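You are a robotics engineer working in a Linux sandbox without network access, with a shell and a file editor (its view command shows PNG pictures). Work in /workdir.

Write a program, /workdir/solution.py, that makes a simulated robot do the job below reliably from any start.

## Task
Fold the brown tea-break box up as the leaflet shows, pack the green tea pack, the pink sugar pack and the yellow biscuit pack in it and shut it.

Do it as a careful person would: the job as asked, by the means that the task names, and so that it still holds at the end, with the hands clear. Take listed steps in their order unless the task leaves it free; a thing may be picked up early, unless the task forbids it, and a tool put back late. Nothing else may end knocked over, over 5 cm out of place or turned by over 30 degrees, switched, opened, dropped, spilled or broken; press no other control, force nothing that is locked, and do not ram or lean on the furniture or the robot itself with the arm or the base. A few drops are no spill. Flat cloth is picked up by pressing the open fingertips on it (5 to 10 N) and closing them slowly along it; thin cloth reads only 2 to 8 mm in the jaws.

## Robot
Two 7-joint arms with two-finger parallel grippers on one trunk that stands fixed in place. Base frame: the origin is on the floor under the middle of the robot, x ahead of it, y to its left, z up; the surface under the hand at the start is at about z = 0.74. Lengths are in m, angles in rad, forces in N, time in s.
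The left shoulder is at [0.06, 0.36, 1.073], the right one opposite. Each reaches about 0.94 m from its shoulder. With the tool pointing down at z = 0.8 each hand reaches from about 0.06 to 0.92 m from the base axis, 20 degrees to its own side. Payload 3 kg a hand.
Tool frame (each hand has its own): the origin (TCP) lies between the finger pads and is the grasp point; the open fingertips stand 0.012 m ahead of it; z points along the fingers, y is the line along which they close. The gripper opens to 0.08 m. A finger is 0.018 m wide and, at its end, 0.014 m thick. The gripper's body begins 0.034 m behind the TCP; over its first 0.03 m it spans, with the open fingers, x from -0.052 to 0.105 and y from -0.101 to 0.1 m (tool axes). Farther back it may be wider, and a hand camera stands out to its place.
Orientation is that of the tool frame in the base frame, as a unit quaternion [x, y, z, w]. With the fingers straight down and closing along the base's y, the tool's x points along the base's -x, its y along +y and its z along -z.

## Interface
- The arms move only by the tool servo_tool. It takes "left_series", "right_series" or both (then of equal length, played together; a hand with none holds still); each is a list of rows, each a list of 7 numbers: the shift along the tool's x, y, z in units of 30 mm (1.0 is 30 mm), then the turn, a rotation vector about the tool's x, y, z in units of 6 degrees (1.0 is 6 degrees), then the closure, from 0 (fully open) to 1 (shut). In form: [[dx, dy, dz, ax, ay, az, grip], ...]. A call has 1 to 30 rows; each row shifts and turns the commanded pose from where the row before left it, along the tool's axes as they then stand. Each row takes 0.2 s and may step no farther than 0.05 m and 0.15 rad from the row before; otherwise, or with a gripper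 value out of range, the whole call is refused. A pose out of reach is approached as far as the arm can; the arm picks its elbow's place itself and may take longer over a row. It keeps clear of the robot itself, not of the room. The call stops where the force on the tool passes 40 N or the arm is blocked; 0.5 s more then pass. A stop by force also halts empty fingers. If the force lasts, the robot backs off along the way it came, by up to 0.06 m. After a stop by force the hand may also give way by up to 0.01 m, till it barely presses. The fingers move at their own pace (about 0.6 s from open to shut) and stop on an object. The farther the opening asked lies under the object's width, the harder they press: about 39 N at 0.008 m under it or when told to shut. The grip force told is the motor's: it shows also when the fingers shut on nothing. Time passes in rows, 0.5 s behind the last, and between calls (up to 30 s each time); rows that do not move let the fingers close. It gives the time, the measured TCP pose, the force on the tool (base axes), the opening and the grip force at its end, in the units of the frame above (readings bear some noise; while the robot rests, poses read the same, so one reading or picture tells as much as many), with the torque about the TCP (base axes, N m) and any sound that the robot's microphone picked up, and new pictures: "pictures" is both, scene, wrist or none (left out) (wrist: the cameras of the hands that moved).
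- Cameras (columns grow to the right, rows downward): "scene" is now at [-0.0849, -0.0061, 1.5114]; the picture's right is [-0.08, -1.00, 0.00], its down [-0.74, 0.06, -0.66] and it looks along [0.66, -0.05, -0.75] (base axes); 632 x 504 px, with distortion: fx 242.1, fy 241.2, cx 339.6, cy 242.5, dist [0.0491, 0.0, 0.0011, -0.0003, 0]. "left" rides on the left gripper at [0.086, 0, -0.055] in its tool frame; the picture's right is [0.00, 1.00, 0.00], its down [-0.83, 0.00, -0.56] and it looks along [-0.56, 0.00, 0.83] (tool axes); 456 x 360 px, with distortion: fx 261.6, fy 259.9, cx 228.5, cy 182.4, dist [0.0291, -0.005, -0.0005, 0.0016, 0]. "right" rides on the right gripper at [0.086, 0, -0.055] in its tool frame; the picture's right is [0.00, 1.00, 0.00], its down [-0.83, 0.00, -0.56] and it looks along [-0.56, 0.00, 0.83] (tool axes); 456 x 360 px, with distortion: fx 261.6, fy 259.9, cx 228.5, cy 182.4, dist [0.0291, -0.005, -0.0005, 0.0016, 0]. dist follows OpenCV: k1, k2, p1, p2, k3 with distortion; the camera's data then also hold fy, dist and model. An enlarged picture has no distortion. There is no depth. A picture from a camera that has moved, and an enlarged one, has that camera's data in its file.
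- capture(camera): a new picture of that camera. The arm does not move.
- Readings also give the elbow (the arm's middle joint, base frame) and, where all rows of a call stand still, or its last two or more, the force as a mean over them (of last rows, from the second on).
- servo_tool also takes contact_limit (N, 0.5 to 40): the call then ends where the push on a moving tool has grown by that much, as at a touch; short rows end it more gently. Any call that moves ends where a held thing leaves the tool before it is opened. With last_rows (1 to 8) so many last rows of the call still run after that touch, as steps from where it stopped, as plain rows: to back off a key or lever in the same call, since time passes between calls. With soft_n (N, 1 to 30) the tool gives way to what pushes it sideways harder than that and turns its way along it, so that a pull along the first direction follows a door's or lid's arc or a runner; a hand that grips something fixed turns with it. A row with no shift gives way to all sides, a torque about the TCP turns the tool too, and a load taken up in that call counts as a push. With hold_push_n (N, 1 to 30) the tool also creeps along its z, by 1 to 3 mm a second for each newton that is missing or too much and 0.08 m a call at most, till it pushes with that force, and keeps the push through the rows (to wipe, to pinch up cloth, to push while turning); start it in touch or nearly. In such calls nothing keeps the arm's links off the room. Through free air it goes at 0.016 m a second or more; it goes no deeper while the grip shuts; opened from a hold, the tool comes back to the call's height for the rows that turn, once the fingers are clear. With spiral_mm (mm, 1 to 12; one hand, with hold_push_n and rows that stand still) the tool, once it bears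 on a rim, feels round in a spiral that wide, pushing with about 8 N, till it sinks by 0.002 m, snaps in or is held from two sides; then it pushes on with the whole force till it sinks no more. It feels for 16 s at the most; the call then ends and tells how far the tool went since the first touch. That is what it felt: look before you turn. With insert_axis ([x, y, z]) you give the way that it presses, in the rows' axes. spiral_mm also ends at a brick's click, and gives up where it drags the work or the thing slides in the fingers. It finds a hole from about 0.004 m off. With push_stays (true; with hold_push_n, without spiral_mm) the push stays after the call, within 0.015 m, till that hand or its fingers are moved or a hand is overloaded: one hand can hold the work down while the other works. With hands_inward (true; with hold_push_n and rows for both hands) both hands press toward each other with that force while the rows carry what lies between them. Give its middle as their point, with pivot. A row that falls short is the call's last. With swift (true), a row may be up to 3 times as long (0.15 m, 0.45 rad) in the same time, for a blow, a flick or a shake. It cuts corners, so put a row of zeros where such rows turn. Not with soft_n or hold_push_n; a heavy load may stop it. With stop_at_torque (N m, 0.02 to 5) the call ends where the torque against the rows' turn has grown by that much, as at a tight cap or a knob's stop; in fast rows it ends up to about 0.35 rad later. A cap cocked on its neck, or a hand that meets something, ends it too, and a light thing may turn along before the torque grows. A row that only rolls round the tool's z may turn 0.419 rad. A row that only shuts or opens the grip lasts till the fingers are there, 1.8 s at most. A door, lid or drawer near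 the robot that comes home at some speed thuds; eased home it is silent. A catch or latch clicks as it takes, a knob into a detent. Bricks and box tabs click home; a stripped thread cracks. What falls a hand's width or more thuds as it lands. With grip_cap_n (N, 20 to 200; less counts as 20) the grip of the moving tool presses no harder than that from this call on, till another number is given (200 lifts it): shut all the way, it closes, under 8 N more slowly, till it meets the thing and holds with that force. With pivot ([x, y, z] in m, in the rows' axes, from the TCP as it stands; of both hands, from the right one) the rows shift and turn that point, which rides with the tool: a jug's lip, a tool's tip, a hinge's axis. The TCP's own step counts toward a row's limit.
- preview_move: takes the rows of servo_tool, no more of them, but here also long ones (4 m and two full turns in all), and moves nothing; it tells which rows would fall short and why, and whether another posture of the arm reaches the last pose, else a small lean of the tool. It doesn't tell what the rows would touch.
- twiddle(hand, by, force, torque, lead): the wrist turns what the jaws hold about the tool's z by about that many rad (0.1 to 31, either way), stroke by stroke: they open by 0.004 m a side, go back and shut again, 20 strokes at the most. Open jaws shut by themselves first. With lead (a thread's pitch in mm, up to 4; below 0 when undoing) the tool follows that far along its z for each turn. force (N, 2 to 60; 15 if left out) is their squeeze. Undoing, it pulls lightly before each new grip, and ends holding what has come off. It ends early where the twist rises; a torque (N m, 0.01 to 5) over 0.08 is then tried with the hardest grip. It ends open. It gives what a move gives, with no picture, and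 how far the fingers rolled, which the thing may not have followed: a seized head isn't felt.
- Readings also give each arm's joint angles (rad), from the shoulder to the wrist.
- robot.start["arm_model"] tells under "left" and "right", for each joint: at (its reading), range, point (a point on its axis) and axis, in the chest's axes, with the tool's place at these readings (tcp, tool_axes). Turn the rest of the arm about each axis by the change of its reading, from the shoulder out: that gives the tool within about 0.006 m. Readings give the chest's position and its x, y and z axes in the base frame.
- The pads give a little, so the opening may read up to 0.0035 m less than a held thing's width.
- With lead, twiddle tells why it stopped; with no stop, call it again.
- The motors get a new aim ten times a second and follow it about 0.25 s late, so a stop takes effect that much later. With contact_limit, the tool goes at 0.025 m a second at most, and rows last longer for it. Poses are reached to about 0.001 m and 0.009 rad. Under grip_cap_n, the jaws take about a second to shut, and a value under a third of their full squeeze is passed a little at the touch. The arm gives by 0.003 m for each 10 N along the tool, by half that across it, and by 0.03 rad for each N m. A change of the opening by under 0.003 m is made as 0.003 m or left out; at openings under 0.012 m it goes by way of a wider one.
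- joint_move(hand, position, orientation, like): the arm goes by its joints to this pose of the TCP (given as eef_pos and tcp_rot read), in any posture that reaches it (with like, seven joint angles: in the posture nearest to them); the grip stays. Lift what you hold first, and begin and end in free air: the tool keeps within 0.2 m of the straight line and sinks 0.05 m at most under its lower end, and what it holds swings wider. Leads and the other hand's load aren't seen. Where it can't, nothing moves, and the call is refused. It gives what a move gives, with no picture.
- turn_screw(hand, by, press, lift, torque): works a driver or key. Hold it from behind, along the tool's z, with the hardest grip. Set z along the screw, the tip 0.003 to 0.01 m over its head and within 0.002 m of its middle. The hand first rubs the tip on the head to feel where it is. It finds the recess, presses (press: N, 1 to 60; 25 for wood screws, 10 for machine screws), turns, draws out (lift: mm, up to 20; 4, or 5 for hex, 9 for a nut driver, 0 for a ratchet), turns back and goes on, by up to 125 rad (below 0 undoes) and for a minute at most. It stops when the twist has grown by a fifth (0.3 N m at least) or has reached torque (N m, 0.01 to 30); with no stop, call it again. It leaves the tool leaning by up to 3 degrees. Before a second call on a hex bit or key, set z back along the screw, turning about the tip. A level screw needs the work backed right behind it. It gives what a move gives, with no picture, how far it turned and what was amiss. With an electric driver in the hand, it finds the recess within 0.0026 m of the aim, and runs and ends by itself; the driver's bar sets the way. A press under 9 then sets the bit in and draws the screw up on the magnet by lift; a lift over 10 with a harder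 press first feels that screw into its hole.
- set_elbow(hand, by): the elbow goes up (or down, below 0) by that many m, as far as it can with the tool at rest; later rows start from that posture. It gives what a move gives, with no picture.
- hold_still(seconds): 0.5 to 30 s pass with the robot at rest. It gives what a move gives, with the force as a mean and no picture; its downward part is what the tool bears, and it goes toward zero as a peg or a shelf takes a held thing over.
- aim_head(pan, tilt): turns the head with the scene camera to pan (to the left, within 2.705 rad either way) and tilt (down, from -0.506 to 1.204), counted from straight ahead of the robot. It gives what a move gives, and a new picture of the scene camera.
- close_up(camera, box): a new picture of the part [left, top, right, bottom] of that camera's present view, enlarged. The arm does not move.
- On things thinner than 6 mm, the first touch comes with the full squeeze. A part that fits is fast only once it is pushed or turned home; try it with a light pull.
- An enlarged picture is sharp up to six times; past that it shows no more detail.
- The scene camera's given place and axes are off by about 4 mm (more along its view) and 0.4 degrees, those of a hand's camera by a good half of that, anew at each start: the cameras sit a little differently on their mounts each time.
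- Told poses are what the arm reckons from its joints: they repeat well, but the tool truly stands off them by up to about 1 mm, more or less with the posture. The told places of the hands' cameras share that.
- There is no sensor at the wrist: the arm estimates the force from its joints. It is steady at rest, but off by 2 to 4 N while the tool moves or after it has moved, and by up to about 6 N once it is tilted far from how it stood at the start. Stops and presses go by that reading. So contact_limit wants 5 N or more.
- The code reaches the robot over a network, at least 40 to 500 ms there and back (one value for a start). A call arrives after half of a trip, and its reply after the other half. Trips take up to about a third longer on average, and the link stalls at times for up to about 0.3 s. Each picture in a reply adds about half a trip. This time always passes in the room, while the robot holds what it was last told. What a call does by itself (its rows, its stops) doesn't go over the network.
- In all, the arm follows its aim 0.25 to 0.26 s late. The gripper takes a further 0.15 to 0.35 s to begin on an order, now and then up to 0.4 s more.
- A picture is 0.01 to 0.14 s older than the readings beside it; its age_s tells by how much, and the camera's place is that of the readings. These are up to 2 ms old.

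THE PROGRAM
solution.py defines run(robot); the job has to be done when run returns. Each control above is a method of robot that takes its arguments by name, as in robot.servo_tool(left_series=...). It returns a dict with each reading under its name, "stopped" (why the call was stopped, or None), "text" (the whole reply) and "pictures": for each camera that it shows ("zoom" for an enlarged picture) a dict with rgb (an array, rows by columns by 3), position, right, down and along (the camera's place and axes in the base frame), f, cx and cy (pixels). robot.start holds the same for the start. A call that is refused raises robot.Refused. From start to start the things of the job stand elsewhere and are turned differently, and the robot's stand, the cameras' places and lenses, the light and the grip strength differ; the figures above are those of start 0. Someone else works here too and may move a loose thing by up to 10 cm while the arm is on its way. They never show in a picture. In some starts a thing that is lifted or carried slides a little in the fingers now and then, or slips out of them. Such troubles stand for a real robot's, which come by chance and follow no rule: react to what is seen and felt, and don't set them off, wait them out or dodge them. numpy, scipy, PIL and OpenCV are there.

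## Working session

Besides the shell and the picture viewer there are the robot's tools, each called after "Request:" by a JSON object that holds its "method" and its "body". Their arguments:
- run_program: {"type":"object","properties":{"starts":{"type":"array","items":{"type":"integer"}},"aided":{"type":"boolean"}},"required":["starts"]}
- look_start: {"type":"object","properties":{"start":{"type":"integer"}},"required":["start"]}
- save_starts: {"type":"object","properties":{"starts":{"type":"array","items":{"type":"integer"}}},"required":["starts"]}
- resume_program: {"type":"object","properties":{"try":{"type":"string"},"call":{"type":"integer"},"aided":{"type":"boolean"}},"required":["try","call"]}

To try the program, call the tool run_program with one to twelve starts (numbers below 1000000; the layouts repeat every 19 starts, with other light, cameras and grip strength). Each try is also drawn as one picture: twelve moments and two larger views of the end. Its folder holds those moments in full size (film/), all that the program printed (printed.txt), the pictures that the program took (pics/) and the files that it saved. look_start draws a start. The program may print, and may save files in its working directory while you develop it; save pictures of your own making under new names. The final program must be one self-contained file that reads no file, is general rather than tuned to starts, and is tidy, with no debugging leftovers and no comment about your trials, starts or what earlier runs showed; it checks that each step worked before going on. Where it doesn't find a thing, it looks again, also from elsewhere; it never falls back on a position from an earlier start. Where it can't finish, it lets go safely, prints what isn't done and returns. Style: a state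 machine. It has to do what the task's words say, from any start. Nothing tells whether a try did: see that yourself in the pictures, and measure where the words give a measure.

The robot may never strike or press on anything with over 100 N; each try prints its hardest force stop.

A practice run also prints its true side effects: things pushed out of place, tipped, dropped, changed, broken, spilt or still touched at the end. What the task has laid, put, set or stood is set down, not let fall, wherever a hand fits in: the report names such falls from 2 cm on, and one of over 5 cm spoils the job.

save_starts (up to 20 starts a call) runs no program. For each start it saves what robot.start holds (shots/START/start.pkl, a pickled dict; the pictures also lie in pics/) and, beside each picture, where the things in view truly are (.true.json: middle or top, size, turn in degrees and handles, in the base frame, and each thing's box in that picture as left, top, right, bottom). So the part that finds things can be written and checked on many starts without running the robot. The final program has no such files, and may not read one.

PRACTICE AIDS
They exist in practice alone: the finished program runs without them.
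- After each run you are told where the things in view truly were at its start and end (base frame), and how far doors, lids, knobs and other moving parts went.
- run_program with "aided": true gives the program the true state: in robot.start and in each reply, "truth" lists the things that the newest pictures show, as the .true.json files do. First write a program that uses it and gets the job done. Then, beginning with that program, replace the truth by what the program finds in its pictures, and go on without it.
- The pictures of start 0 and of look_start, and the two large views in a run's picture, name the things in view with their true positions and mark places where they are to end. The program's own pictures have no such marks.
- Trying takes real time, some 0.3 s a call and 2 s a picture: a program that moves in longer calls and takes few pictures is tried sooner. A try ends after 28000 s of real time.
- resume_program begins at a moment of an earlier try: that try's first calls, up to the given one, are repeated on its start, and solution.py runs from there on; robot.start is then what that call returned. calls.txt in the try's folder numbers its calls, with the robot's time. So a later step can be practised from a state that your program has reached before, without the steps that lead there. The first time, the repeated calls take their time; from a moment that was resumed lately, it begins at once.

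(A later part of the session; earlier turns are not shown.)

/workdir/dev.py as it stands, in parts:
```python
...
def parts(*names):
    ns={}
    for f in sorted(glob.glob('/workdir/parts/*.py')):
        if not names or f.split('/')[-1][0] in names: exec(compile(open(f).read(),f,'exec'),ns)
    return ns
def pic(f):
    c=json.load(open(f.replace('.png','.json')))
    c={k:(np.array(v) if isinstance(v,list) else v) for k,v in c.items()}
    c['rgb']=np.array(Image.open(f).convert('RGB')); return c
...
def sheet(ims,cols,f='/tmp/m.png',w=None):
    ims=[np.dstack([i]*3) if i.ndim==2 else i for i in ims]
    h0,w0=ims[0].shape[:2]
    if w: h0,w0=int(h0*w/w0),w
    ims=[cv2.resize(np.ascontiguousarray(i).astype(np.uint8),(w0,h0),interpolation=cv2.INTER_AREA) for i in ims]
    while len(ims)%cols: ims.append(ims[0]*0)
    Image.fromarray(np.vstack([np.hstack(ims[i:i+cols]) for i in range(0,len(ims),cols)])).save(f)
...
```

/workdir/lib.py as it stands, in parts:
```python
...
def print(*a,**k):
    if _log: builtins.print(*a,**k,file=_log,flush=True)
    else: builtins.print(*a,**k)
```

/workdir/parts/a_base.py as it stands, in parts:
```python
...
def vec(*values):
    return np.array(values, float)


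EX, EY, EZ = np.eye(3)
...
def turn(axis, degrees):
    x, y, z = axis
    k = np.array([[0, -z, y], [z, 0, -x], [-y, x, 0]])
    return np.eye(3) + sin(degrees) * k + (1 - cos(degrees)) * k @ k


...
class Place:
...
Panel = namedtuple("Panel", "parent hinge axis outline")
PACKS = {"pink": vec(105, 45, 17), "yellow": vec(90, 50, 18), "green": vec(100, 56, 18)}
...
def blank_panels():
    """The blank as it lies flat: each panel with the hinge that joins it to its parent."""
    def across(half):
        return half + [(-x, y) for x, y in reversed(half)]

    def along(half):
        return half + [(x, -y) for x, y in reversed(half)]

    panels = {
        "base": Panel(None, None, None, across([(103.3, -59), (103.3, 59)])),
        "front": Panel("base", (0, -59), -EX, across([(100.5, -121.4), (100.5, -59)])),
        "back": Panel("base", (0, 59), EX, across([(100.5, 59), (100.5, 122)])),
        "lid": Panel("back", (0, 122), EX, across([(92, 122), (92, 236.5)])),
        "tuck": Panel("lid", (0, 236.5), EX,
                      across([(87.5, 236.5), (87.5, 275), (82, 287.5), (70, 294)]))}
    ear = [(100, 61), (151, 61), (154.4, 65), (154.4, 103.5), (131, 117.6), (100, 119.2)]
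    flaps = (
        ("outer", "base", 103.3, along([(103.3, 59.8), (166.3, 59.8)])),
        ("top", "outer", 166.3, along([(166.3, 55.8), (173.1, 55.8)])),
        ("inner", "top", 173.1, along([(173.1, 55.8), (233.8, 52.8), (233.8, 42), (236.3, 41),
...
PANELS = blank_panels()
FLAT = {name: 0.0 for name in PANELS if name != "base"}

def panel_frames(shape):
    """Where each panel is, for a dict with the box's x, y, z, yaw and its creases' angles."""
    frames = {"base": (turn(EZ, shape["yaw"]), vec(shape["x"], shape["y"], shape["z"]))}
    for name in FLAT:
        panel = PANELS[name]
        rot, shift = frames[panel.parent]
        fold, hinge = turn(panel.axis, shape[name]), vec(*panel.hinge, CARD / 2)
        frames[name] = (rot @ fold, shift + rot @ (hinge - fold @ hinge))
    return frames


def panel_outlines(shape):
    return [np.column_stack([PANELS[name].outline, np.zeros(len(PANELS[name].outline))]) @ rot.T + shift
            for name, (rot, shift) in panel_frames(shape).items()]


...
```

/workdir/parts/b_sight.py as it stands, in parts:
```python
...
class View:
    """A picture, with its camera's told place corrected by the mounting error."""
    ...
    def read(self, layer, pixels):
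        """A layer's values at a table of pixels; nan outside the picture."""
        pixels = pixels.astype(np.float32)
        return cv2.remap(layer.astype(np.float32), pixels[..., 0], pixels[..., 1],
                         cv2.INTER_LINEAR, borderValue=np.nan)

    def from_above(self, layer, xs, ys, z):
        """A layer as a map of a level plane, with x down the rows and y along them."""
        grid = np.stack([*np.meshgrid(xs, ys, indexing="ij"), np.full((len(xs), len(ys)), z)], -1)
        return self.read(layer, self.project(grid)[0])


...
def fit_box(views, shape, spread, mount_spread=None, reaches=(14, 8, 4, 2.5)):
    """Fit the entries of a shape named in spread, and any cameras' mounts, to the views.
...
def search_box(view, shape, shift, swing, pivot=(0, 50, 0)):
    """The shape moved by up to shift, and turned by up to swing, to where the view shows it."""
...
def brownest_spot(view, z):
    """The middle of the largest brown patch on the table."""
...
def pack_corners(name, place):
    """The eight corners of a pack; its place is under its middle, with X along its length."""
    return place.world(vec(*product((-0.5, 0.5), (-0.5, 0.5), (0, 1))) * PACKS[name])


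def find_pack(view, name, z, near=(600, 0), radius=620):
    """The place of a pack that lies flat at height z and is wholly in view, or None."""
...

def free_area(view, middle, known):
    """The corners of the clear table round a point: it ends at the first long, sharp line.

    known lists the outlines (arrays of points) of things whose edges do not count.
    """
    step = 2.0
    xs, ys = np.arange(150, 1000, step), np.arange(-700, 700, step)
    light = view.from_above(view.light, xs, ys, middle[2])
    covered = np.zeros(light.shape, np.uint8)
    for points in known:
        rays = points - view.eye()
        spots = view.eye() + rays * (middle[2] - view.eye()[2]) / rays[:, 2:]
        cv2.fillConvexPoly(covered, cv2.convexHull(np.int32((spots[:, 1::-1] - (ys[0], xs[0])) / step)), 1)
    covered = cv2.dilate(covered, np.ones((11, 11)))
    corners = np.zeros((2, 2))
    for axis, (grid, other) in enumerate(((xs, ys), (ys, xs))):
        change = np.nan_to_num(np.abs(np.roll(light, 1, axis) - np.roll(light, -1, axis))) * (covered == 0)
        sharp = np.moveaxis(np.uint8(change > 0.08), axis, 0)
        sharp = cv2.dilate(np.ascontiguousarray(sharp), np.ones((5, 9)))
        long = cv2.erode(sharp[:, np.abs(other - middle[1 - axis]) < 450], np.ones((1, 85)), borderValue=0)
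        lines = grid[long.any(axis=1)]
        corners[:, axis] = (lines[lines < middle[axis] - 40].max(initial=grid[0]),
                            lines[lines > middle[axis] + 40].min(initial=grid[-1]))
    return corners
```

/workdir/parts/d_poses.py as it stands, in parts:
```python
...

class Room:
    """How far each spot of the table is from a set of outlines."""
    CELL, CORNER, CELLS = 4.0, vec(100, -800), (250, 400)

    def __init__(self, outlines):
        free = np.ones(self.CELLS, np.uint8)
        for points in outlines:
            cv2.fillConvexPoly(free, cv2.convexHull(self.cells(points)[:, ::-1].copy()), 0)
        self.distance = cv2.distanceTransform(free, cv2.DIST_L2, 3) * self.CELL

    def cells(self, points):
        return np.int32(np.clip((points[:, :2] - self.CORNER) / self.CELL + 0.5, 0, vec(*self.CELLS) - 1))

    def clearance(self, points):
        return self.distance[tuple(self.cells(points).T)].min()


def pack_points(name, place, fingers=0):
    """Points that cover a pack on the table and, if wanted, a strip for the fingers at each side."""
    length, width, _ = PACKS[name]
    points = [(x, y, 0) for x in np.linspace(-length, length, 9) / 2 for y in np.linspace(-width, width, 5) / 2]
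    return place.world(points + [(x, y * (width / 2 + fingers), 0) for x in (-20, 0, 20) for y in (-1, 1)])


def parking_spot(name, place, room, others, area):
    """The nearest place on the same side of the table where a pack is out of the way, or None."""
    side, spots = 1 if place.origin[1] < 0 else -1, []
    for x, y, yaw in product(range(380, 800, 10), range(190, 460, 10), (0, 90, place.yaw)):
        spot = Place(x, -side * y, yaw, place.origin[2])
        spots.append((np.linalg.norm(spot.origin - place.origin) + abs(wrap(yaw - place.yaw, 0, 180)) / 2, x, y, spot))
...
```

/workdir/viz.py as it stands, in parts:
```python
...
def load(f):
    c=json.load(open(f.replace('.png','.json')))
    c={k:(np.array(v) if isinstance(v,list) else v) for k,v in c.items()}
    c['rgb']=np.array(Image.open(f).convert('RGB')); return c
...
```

View /tmp/m.png

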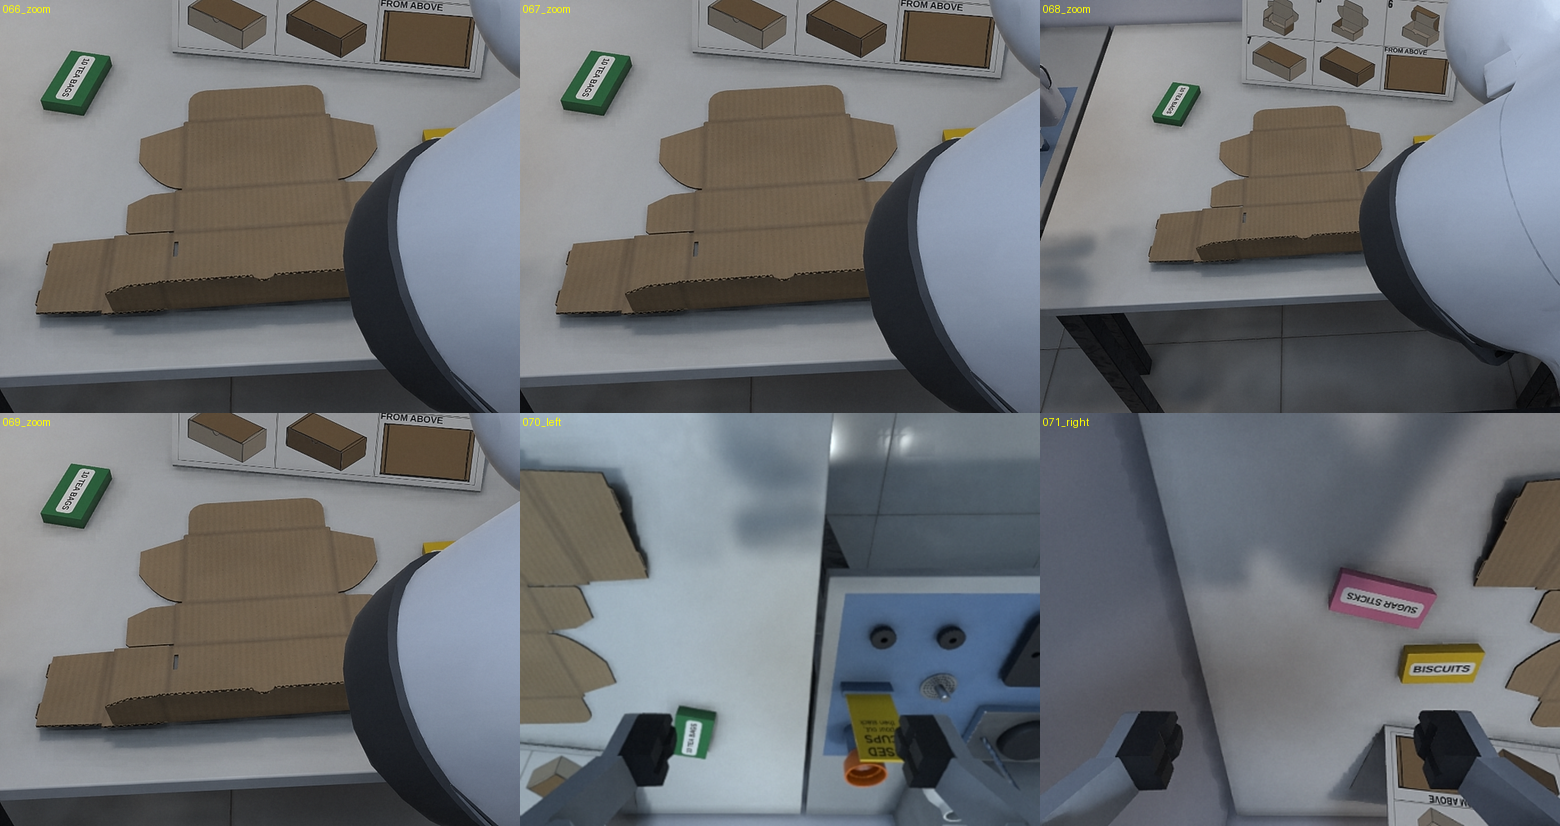

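```bash
cd /workdir; cat model.py | head -70; ls runs | tail -8; ls runs/068_start2/pics | grep png | tr '\n' ' '
cat > t.py <<'E'
from dev import *
ns=parts('a','b'); M={c:np.zeros(6) for c in('scene','left','right')}
ims=[]
for d,f in (('069_start1','014_zoom'),('068_start2',None),('068_start8',None),('068_start17',None)):
    fs=sorted(glob.glob(f'runs/{d}/pics/*zoom.png')); print(fs)
    v=ns['View']('scene',pic(f'runs/{d}/pics/{f}.png' if f else fs[0]),M)
    xs, ys = np.arange(150, 1000, 2.), np.arange(-700, 700, 2.)
    im=np.dstack([np.nan_to_num(v.from_above(v.picture['rgb'][...,i],xs,ys,740.)) for i in range(3)])
    ims.append(im[::-1,::-1])
sheet(ims,2)
E
python3 t.py
```

```text
"""kinematics + rough clearance model (development only)"""
import numpy as np, pickle
from scipy.spatial.transform import Rotation as Rot
from lib import V, rot, frame, unit, sd, cd, Box, DOWN
_st=pickle.load(open('/workdir/shots/0/start.pkl','rb')); AM=_st['arm_model']; CH=np.array([0,0,1.073])
def rodr(a,t):
    K=np.array([[0,-a[2],a[1]],[a[2],0,-a[0]],[-a[1],a[0],0]]); return np.eye(3)+np.sin(t)*K+(1-np.cos(t))*K@K
class Arm:
    def __init__(s,h):
        m=AM[h]; s.h=h; s.ey=None; s.q0=np.array(m['at']); s.lim=np.array(m['range']); s.P=np.array(m['point'])+CH; s.A=np.array([unit(a) for a in m['axis']])
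        s.tcp=np.array(m['tcp'])+CH; s.R0=Rot.from_matrix(np.array(m['tool_axes']).T).as_matrix()
    def fk(s,q):
        R=np.eye(3); t=np.zeros(3); P=[];A=[]
        for i in range(7):
            P.append(R@s.P[i]+t); A.append(R@s.A[i])
            Ri=rodr(s.A[i],q[i]-s.q0[i]); t=t+R@(s.P[i]-Ri@s.P[i]); R=R@Ri
        return R@s.tcp+t, R@s.R0, np.array(P), np.array(A)
    def ik(s,p,R,q,it=60,null=0.05):
        q=q.copy(); mid=s.lim.mean(1); half=(s.lim[:,1]-s.lim[:,0])/2
        for k in range(it):
            p0,R0,P,A=s.fk(q); e=np.r_[p-p0,0.3*Rot.from_matrix(R@R0.T).as_rotvec()]
            J=np.vstack([np.cross(A,p0-P).T,0.3*A.T]); err=np.linalg.norm(e)
            if err<2e-4 and k>3: break
            Ji=J.T@np.linalg.inv(J@J.T+1e-4*np.eye(6))
            u=(q-mid)/half; g=-null*(u**7*4+0.3*(q-s.q0)/half)
            if s.ey is not None:
                Je=np.r_[np.cross(A[:3],P[3]-P[:3])[:,1],0,0,0,0]; g=-null*u**7*2+Je*(s.ey-P[3][1])*14
            dq=Ji@e+(np.eye(7)-Ji@J)@g*(k<it-8); dq*=min(1,0.3/max(1e-9,abs(dq).max()))
            q=np.clip(q+dq,s.lim[:,0]+0.02,s.lim[:,1]-0.02)
        return q,err
    def margin(s,q): return np.minimum(q-s.lim[:,0],s.lim[:,1]-q)
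    def spheres(s,q):
        p,R,P,A=s.fk(q); out=[]
        def cap(a,b,r,n): out.extend([(*(a+(b-a)*t),r) for t in np.linspace(0,1,n)])
        z=R[:,2]
        cap(p-z*0.135,p-z*0.235,0.047,4)
        cap(P[5]-A[5]*0.03,P[5]+A[5]*0.03,0.055,3); cap(P[5],p-z*0.207,0.05,3)
        sg=SIDE[s.h]
        cap(P[5]+A[5]*0.06*sg,P[5]+A[5]*0.085*sg,0.045,2)
        cap(P[5]+A[5]*0.085*sg,P[5]+A[5]*0.06*sg-A[4]*FORE[s.h]*0.16,0.035,5)
        cap(P[5]-A[4]*FORE[s.h]*0.19,P[5]-A[4]*FORE[s.h]*0.36,0.06,4)
        cap(P[3]-A[3]*0.05,P[3]+A[3]*0.05,0.065,3); cap(P[1],P[2],0.065,6)
        return np.array(out)
ARMS={h:Arm(h) for h in ('left','right')}
FORE={h:np.sign(a.A[4]@(a.P[5]-a.P[3])) for h,a in ARMS.items()}
SIDE={h:np.sign(a.A[5][1])*(1 if h=='right' else -1) for h,a in ARMS.items()}
def _box(x0,x1,y0,y1,z0,z1,st=5):
    ax=[np.linspace(a,b,max(2,int(abs(b-a)/st)+1)) for a,b in ((x0,x1),(y0,y1),(z0,z1))]
    G=np.stack(np.meshgrid(*ax,indexing='ij'),-1); m=np.ones(G.shape[:3],bool); m[1:-1,1:-1,1:-1]=False
    return G[m]
def _body():
    b=_box(-1,1,-101,101,-34,-104,6); b=np.vstack([b,_box(-1,1,-101,101,-34,-36,6)*[0.5,1,1]])
    b[:,0]*=np.interp(-b[:,2],[34,104],[19,26])
    c=_box(-12,12,-13,13,-14,14); c=c@rot([0,1,0],-34).T+[93,0,-62]
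    st=np.vstack([_box(-5,5,-5,5,-5,5,10)+V(25,0,-85)+(V(85,0,-62)-V(25,0,-85))*t for t in np.linspace(0,1,10)])
    return {'body':b,'cw':_box(-52,-30,-25,25,-48,-85),'cam':np.vstack([c,st])}
BODY=_body()
def hand_parts(gap):
    t=_box(-9,9,0,14,-7,12,3); f=_box(-10.5,10.5,0,1,-7,-34,3)
    f[:,1]=np.where(f[:,1]>0.5,np.interp(-f[:,2],[7,28],[14,26]),np.interp(-f[:,2],[7,28],[8,18]))
    def two(a): a=a+[0,gap/2,0]; return np.vstack([a,a*[1,-1,1]])
    return dict(BODY,tip=two(t),flare=two(f))
# ---- box panels: name -> (parent, hinge point, axis, polygon)
def _mir(p): return [(-x,y) for x,y in p]
EAR=[(100,61),(150,61),(153,65),(153,103),(130,117),(100,118.5)]
WING=[(92,124),(103,127),(115,135),(130,151),(145.5,171),(145.5,208),(92,227)]
PAN={'base':(None,None,None,[(-103.3,-59),(103.3,-59),(103.3,59),(-103.3,59)]),
 'F':('base',(0,-59),(-1,0),[(-100,-59),(-100,-120.5),(100,-120.5),(100,-59)]),
 'B':('base',(0,59),(1,0),[(-100,59),(100,59),(100,120.5),(-100,120.5)]),
 'L':('B',(0,122),(1,0),[(-92,122),(92,122),(92,236.5),(-92,236.5)]),
064_start1
065_start1
066_start1
067_start1
068_start17
068_start2
068_start8
069_start1
000_left.png 000_right.png 000_scene.png 002_zoom.png 003_zoom.png 006_left.png 007_right.png 009_left.png 010_right.png 013_left.png 014_right.png 017_zoom.png ['runs/069_start1/pics/002_zoom.png', 'runs/069_start1/pics/003_zoom.png', 'runs/069_start1/pics/014_zoom.png', 'runs/069_start1/pics/015_zoom.png', 'runs/069_start1/pics/019_zoom.png', 'runs/069_start1/pics/064_zoom.png', 'runs/069_start1/pics/065_zoom.png', 'runs/069_start1/pics/066_zoom.png', 'runs/069_start1/pics/067_zoom.png', 'runs/069_start1/pics/068_zoom.png', 'runs/069_start1/pics/069_zoom.png']
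['runs/068_start2/pics/002_zoom.png', 'runs/068_start2/pics/003_zoom.png', 'runs/068_start2/pics/017_zoom.png']
['runs/068_start8/pics/002_zoom.png', 'runs/068_start8/pics/003_zoom.png', 'runs/068_start8/pics/017_zoom.png']
['runs/068_start17/pics/002_zoom.png', 'runs/068_start17/pics/003_zoom.png', 'runs/068_start17/pics/017_zoom.png']
```

View /tmp/m.png

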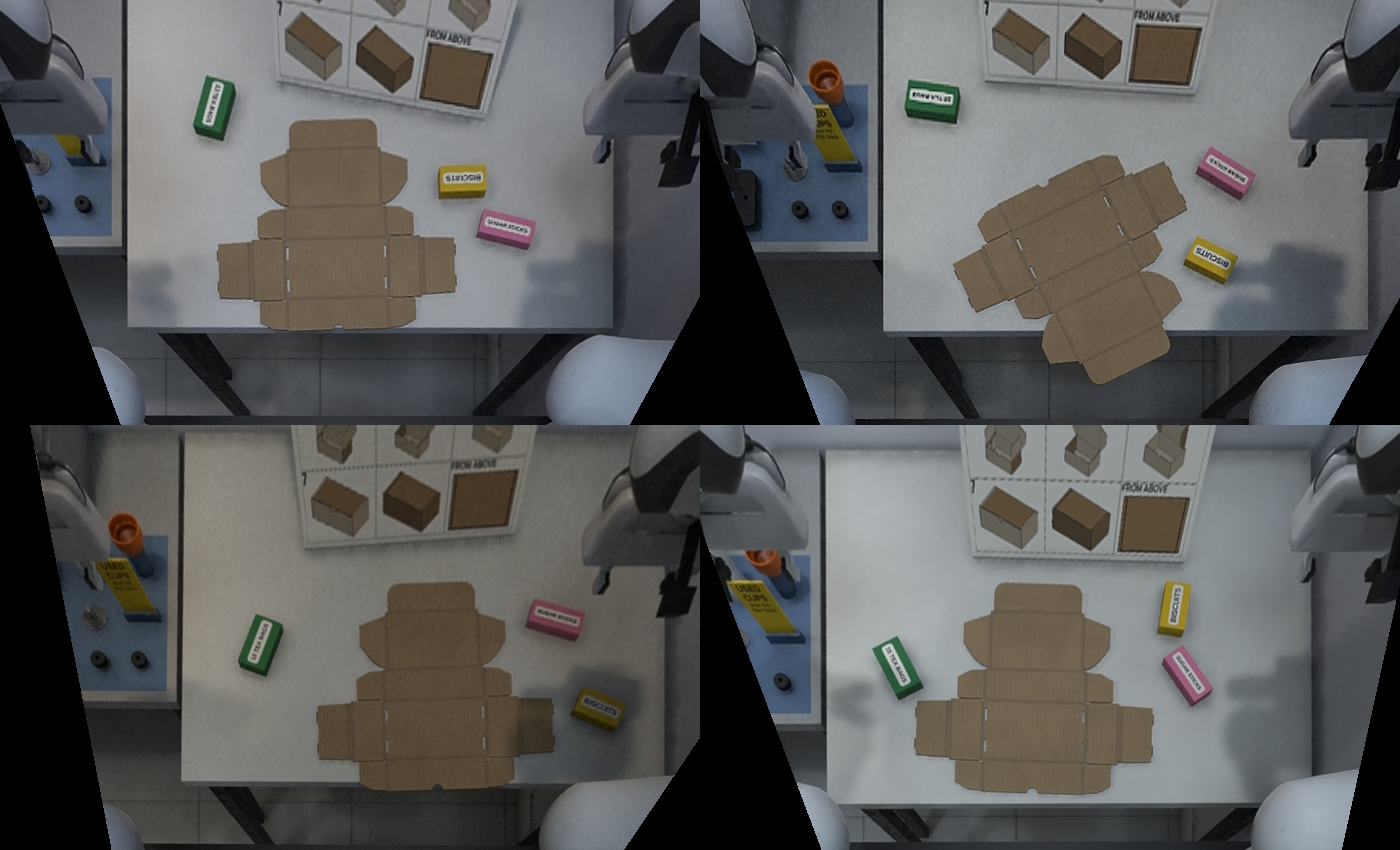

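```bash
cd /workdir; python3 - <<'E'
import re
a=open('parts/a_base.py').read()
a=a.replace('''    """The blank as it lies flat: each panel with the hinge that joins it to its parent."""
''','''    """The blank as it lies flat: each panel with the hinge that joins it to its parent.

    Base and back wall have none: either may rise from the table about the crease between them.
    """
''')
a=a.replace('''Panel(None, None, None, across([(103.3, -59), (103.3, 59)]))''','''Panel(None, (0, 59), -EX, across([(103.3, -59), (103.3, 59)]))''')
a=a.replace('''"back": Panel("base", (0, 59)''','''"back": Panel(None, (0, 59)''')
a=a.replace('''FLAT = {name: 0.0 for name in PANELS if name != "base"}''','''FLAT = dict.fromkeys(PANELS, 0.0)''')
a=a.replace('''    frames = {"base": (turn(EZ, shape["yaw"]), vec(shape["x"], shape["y"], shape["z"]))}
    for name in FLAT:
        panel = PANELS[name]
        rot, shift = frames[panel.parent]
''','''    frames, table = {}, (turn(EZ, shape["yaw"]), vec(shape["x"], shape["y"], shape["z"]))
    for name, panel in PANELS.items():
        rot, shift = frames.get(panel.parent, table)
''')
open('parts/a_base.py','w').write(a)
b=open('parts/b_sight.py').read()
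b=b[:b.index('def free_area')]+'''class Room:
    """A map of the table that tells how far each spot is from the nearest taken one."""
    CELL = 2.0
    XS, YS = np.arange(150, 1000, CELL), np.arange(-700, 700, CELL)

    def __init__(self, outlines=(), taken=None):
        self.taken = np.zeros((len(self.XS), len(self.YS)), np.uint8) if taken is None else np.uint8(taken)
        for points in outlines:
            cv2.fillConvexPoly(self.taken, cv2.convexHull(self.cells(points)[:, ::-1].copy()), 1)
        self.distance = cv2.distanceTransform(1 - self.taken, cv2.DIST_L2, 3) * self.CELL

    def cells(self, points):
        cells = (points[:, :2] - (self.XS[0], self.YS[0])) / self.CELL + 0.5
        return np.int32(np.clip(cells, 0, vec(*self.taken.shape) - 1))

    def clearance(self, points):
        return self.distance[tuple(self.cells(points).T)].min()


def surroundings(view, z, known):
    """The table's edges and what stands on it: all sharp detail apart from the known outlines."""
    eye = view.eye()
    covered = Room([eye + (points - eye) * (z - eye[2]) / (points - eye)[:, 2:] for points in known])
    light = view.from_above(view.light, Room.XS, Room.YS, z)
    detail = np.abs(cv2.GaussianBlur(light, (0, 0), 0.8) - cv2.GaussianBlur(light, (0, 0), 2.5))
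    sharp = (detail > max(0.022, 7 * np.nanmedian(detail))) & (covered.distance > 22)
    _, patches, sizes, _ = cv2.connectedComponentsWithStats(cv2.dilate(np.uint8(sharp), np.ones((3, 3))))
    return Room(taken=sharp & (sizes[patches, cv2.CC_STAT_AREA] > 120))
'''
open('parts/b_sight.py','w').write(b)
E
cat > t.py <<'E'
from dev import *
ns=parts('a','b'); M={c:np.zeros(6) for c in('scene','left','right')}
globals().update({k:v for k,v in ns.items() if not k.startswith('__')})
ims=[]
for d,f in (('069_start1','014_zoom'),('068_start2','017_zoom'),('068_start8','017_zoom'),('068_start17','017_zoom')):
    v=View('scene',pic(f'runs/{d}/pics/{f}.png'),M)
    x,y=brownest_spot(v,740.)
    shape = search_box(v, dict(FLAT, x=x - 50, y=y, z=740., yaw=-90), 70, 180)
    shape = fit_box([v], shape, dict(x=20, y=20, yaw=8)).shape
    known=panel_outlines(shape)+[pack_corners(n,find_pack(v,n,740.)) for n in PACKS]
    R=surroundings(v,740.,known)
    im=np.dstack([np.nan_to_num(v.from_above(v.picture['rgb'][...,i],Room.XS,Room.YS,740.)) for i in range(3)])
    im[R.taken>0]=(255,0,0)
    st=R.taken[:,abs(Room.YS)<140].any(1)&(Room.XS>shape['x']+100); print(d,Room.XS[st].min())
    ims.append(im[::-1,::-1])
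sheet(ims,2)
E
python3 t.py
```

```text
069_start1 780.0Traceback (most recent call last):
  File "/workdir/t.py", line 10, in <module>
    known=panel_outlines(shape)+[pack_corners(n,find_pack(v,n,740.)) for n in PACKS]
                                 ~~~~~~~~~~~~^^^^^^^^^^^^^^^^^^^^^^^
  File "/workdir/parts/b_sight.py", line 190, in pack_corners
    return place.world(vec(*product((-0.5, 0.5), (-0.5, 0.5), (0, 1))) * PACKS[name])
           ^^^^^^^^^^^
AttributeError: 'NoneType' object has no attribute 'world'
```

View /tmp/m.png

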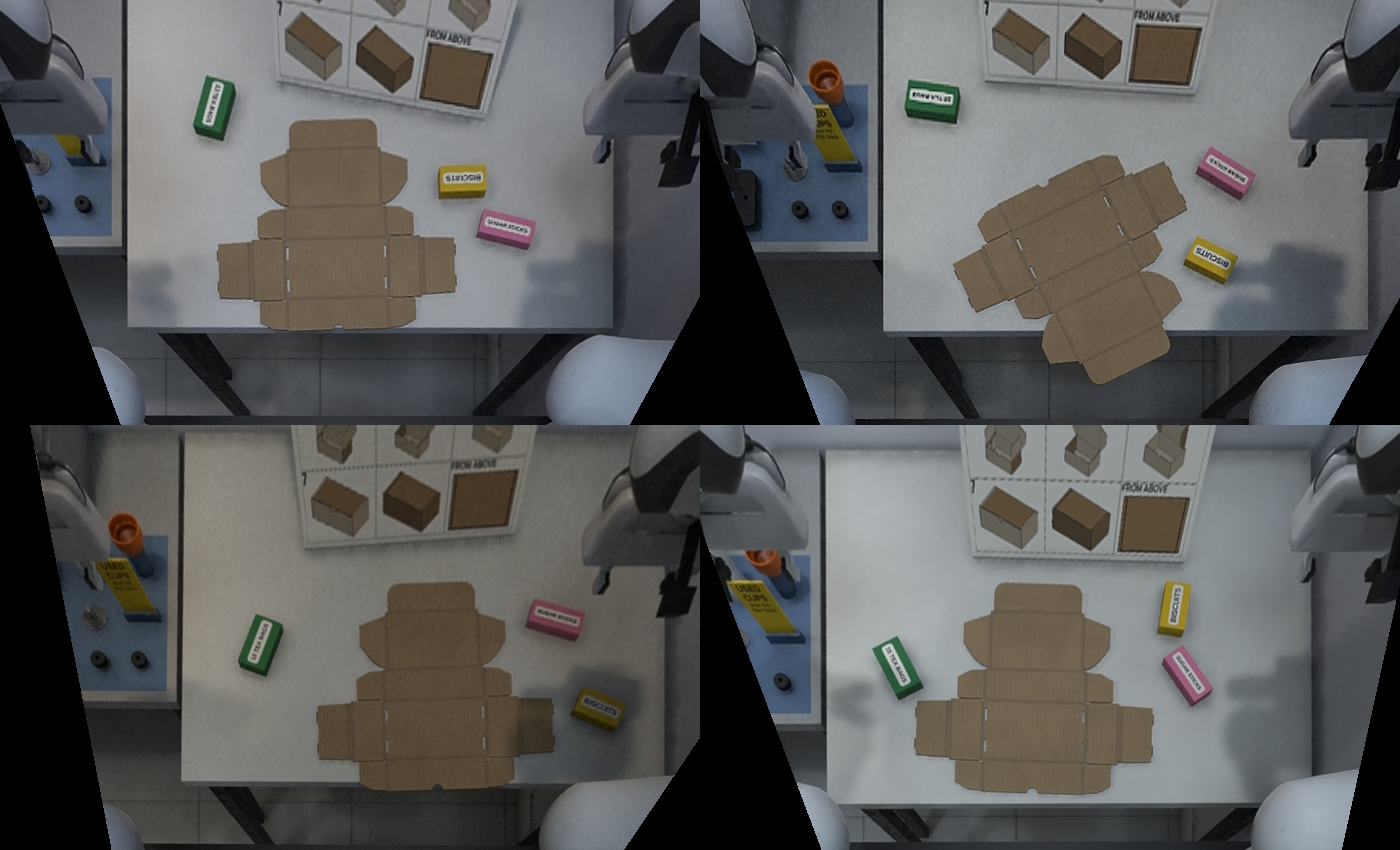

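```bash
cd /workdir; sed -i "s/known=panel_outlines(shape)+\[pack_corners(n,find_pack(v,n,740.)) for n in PACKS\]/P={n:find_pack(v,n,740.) for n in PACKS}; print(d,[n for n in P if not P[n]]); known=panel_outlines(shape)+[pack_corners(n,p) for n,p in P.items() if p]/" t.py; python3 t.py
```

```text
069_start1 []
069_start1 780.0
068_start2 ['yellow', 'green']Traceback (most recent call last):
  File "/workdir/t.py", line 14, in <module>
    st=R.taken[:,abs(Room.YS)<140].any(1)&(Room.XS>shape['x']+100); print(d,Room.XS[st].min())
                                                                            ~~~~~~~~~~~~~~~^^
    return umr_minimum(a, axis, None, out, keepdims, initial, where)
ValueError: zero-size array to reduction operation minimum which has no identity
```

View /tmp/m.png

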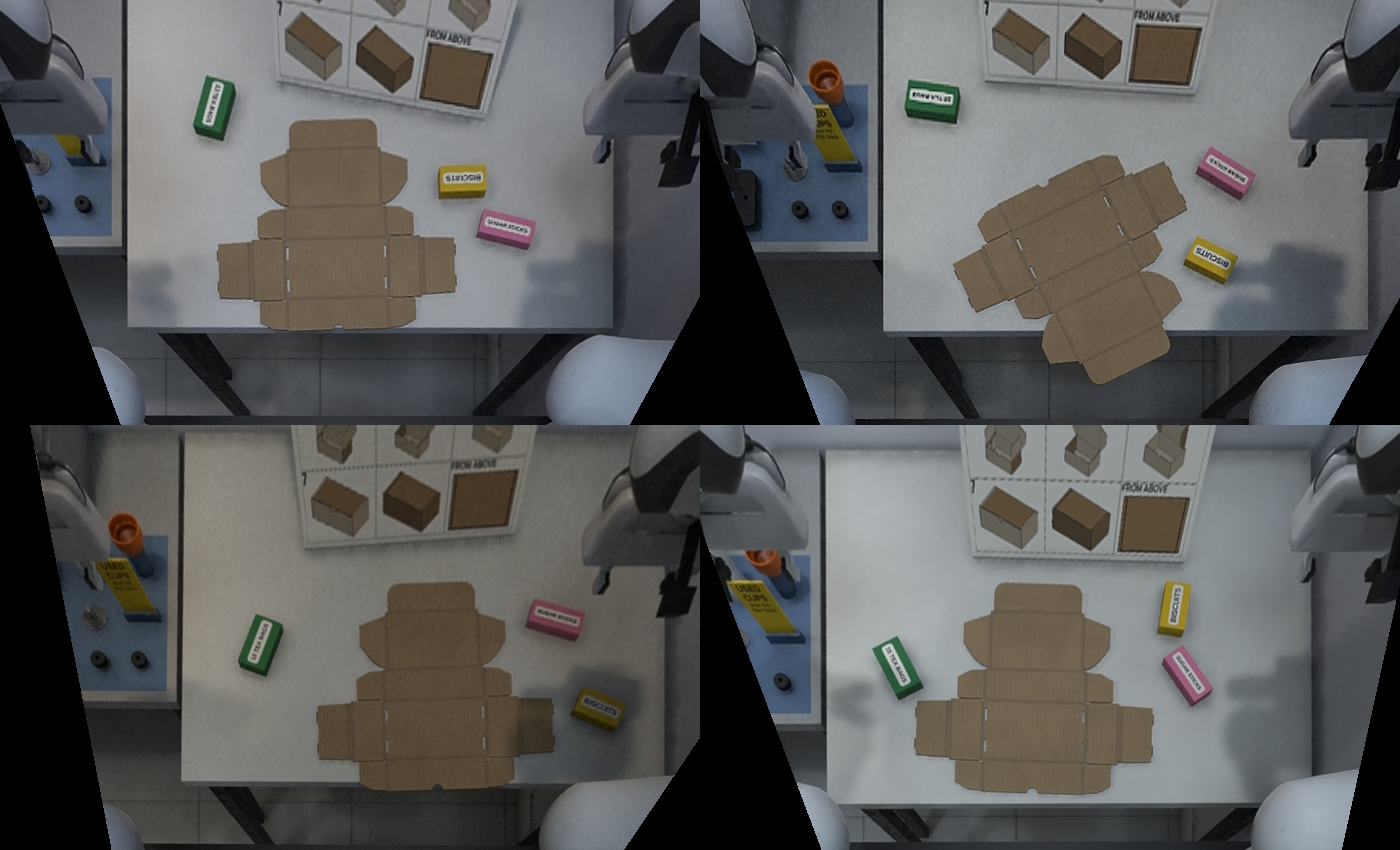

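```bash
cd /workdir; sed -i "s/017_zoom/002_zoom/g" t.py; rm /tmp/m.png; python3 t.py
```

```text
069_start1 []
069_start1 780.0
068_start2 []
068_start2 816.0
068_start8 []
068_start8 774.0
068_start17 []
068_start17 722.0
```

View /tmp/m.png

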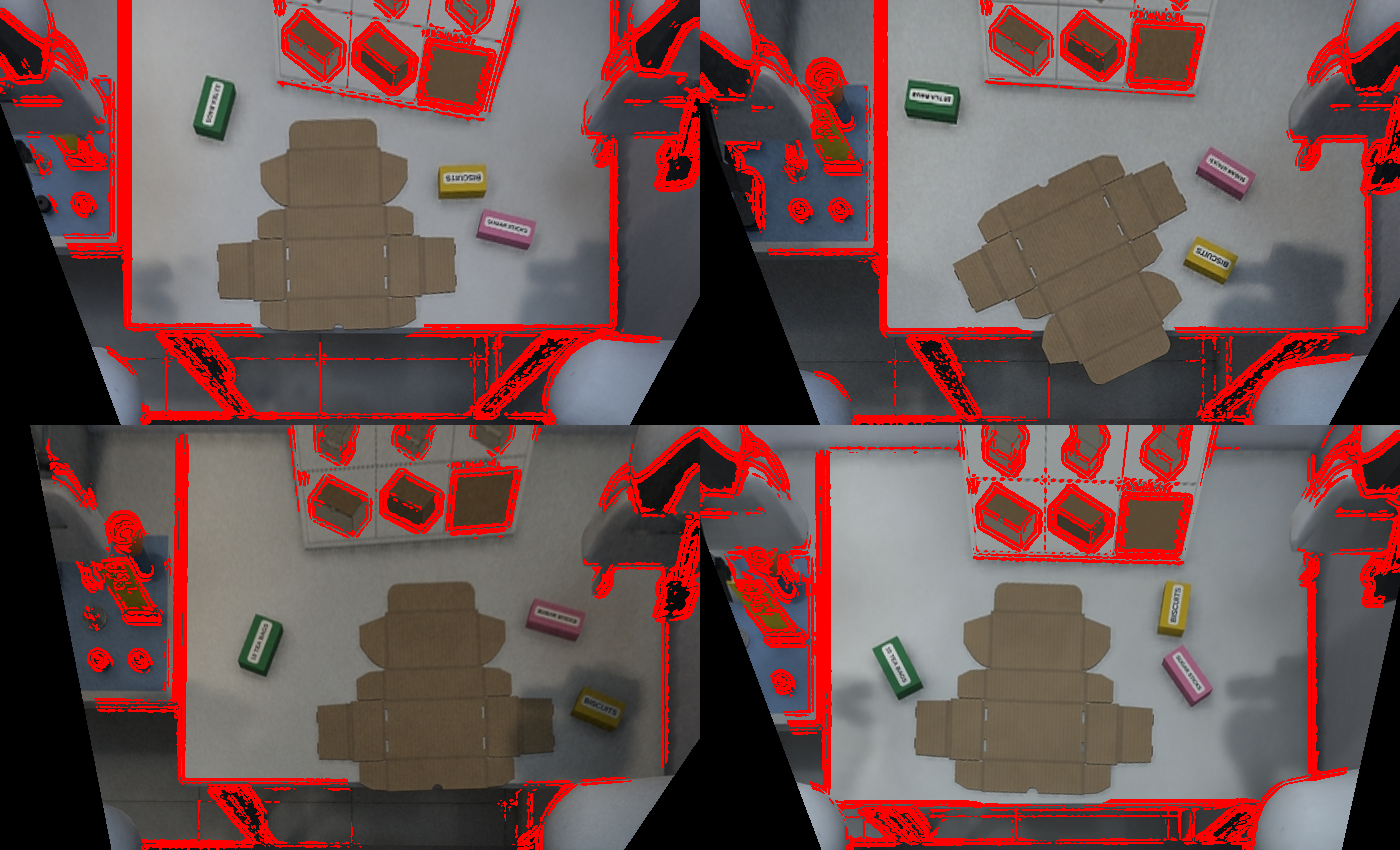

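```bash
cd /workdir; python3 - <<'E'
import pickle,numpy as np
s=pickle.load(open('shots/0/start.pkl','rb')); m=s['arm_model']['right']
print(np.round(m['point'],3),m['tcp'],s.keys())
def sub(f,*pairs):
    t=open(f).read()
    for a,b in pairs:
        assert t.count(a)==1,(t.count(a),a); t=t.replace(a,b)
    open(f,'w').write(t)
open('ed.py','w').write('''def sub(f,*pairs):
    f={'a':'parts/a_base.py','b':'parts/b_sight.py','c':'parts/c_arms.py','d':'parts/d_poses.py','e':'parts/e_job.py'}.get(f,f)
    t=open('/workdir/'+f).read()
    for a,b in pairs:
        assert t.count(a)==1,(t.count(a),a); t=t.replace(a,b)
    open('/workdir/'+f,'w').write(t)
def cut(f,a,b,new):
    """replace from the start of a up to (not including) b"""
    f={'a':'parts/a_base.py','b':'parts/b_sight.py','c':'parts/c_arms.py','d':'parts/d_poses.py','e':'parts/e_job.py'}.get(f,f)
    t=open('/workdir/'+f).read(); assert t.count(a)==1,(t.count(a),a); i=t.index(a); j=t.index(b,i+1) if b else len(t)
    open('/workdir/'+f,'w').write(t[:i]+new+t[j:])
''')
E
```

```text
[[ 0.06  -0.36   0.   ]
 [ 0.06  -0.36   0.   ]
 [ 0.075 -0.358  0.316]
 [ 0.156 -0.341  0.312]
 [ 0.491 -0.269  0.12 ]
 [ 0.491 -0.269  0.12 ]
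 [ 0.578 -0.251  0.013]] [0.5774, -0.2507, -0.0868] dict_keys(['stopped', 'text', 't', 'left_eef_pos', 'left_tcp_rot', 'left_wrist_force', 'left_wrist_torque', 'left_finger_gap', 'left_grip_force', 'left_joint angles', 'left_elbow', 'right_eef_pos', 'right_tcp_rot', 'right_wrist_force', 'right_wrist_torque', 'right_finger_gap', 'right_grip_force', 'right_joint angles', 'right_elbow', 'chest position', 'chest axes', 'head pan, tilt', 'pictures', 'arm_model'])
```

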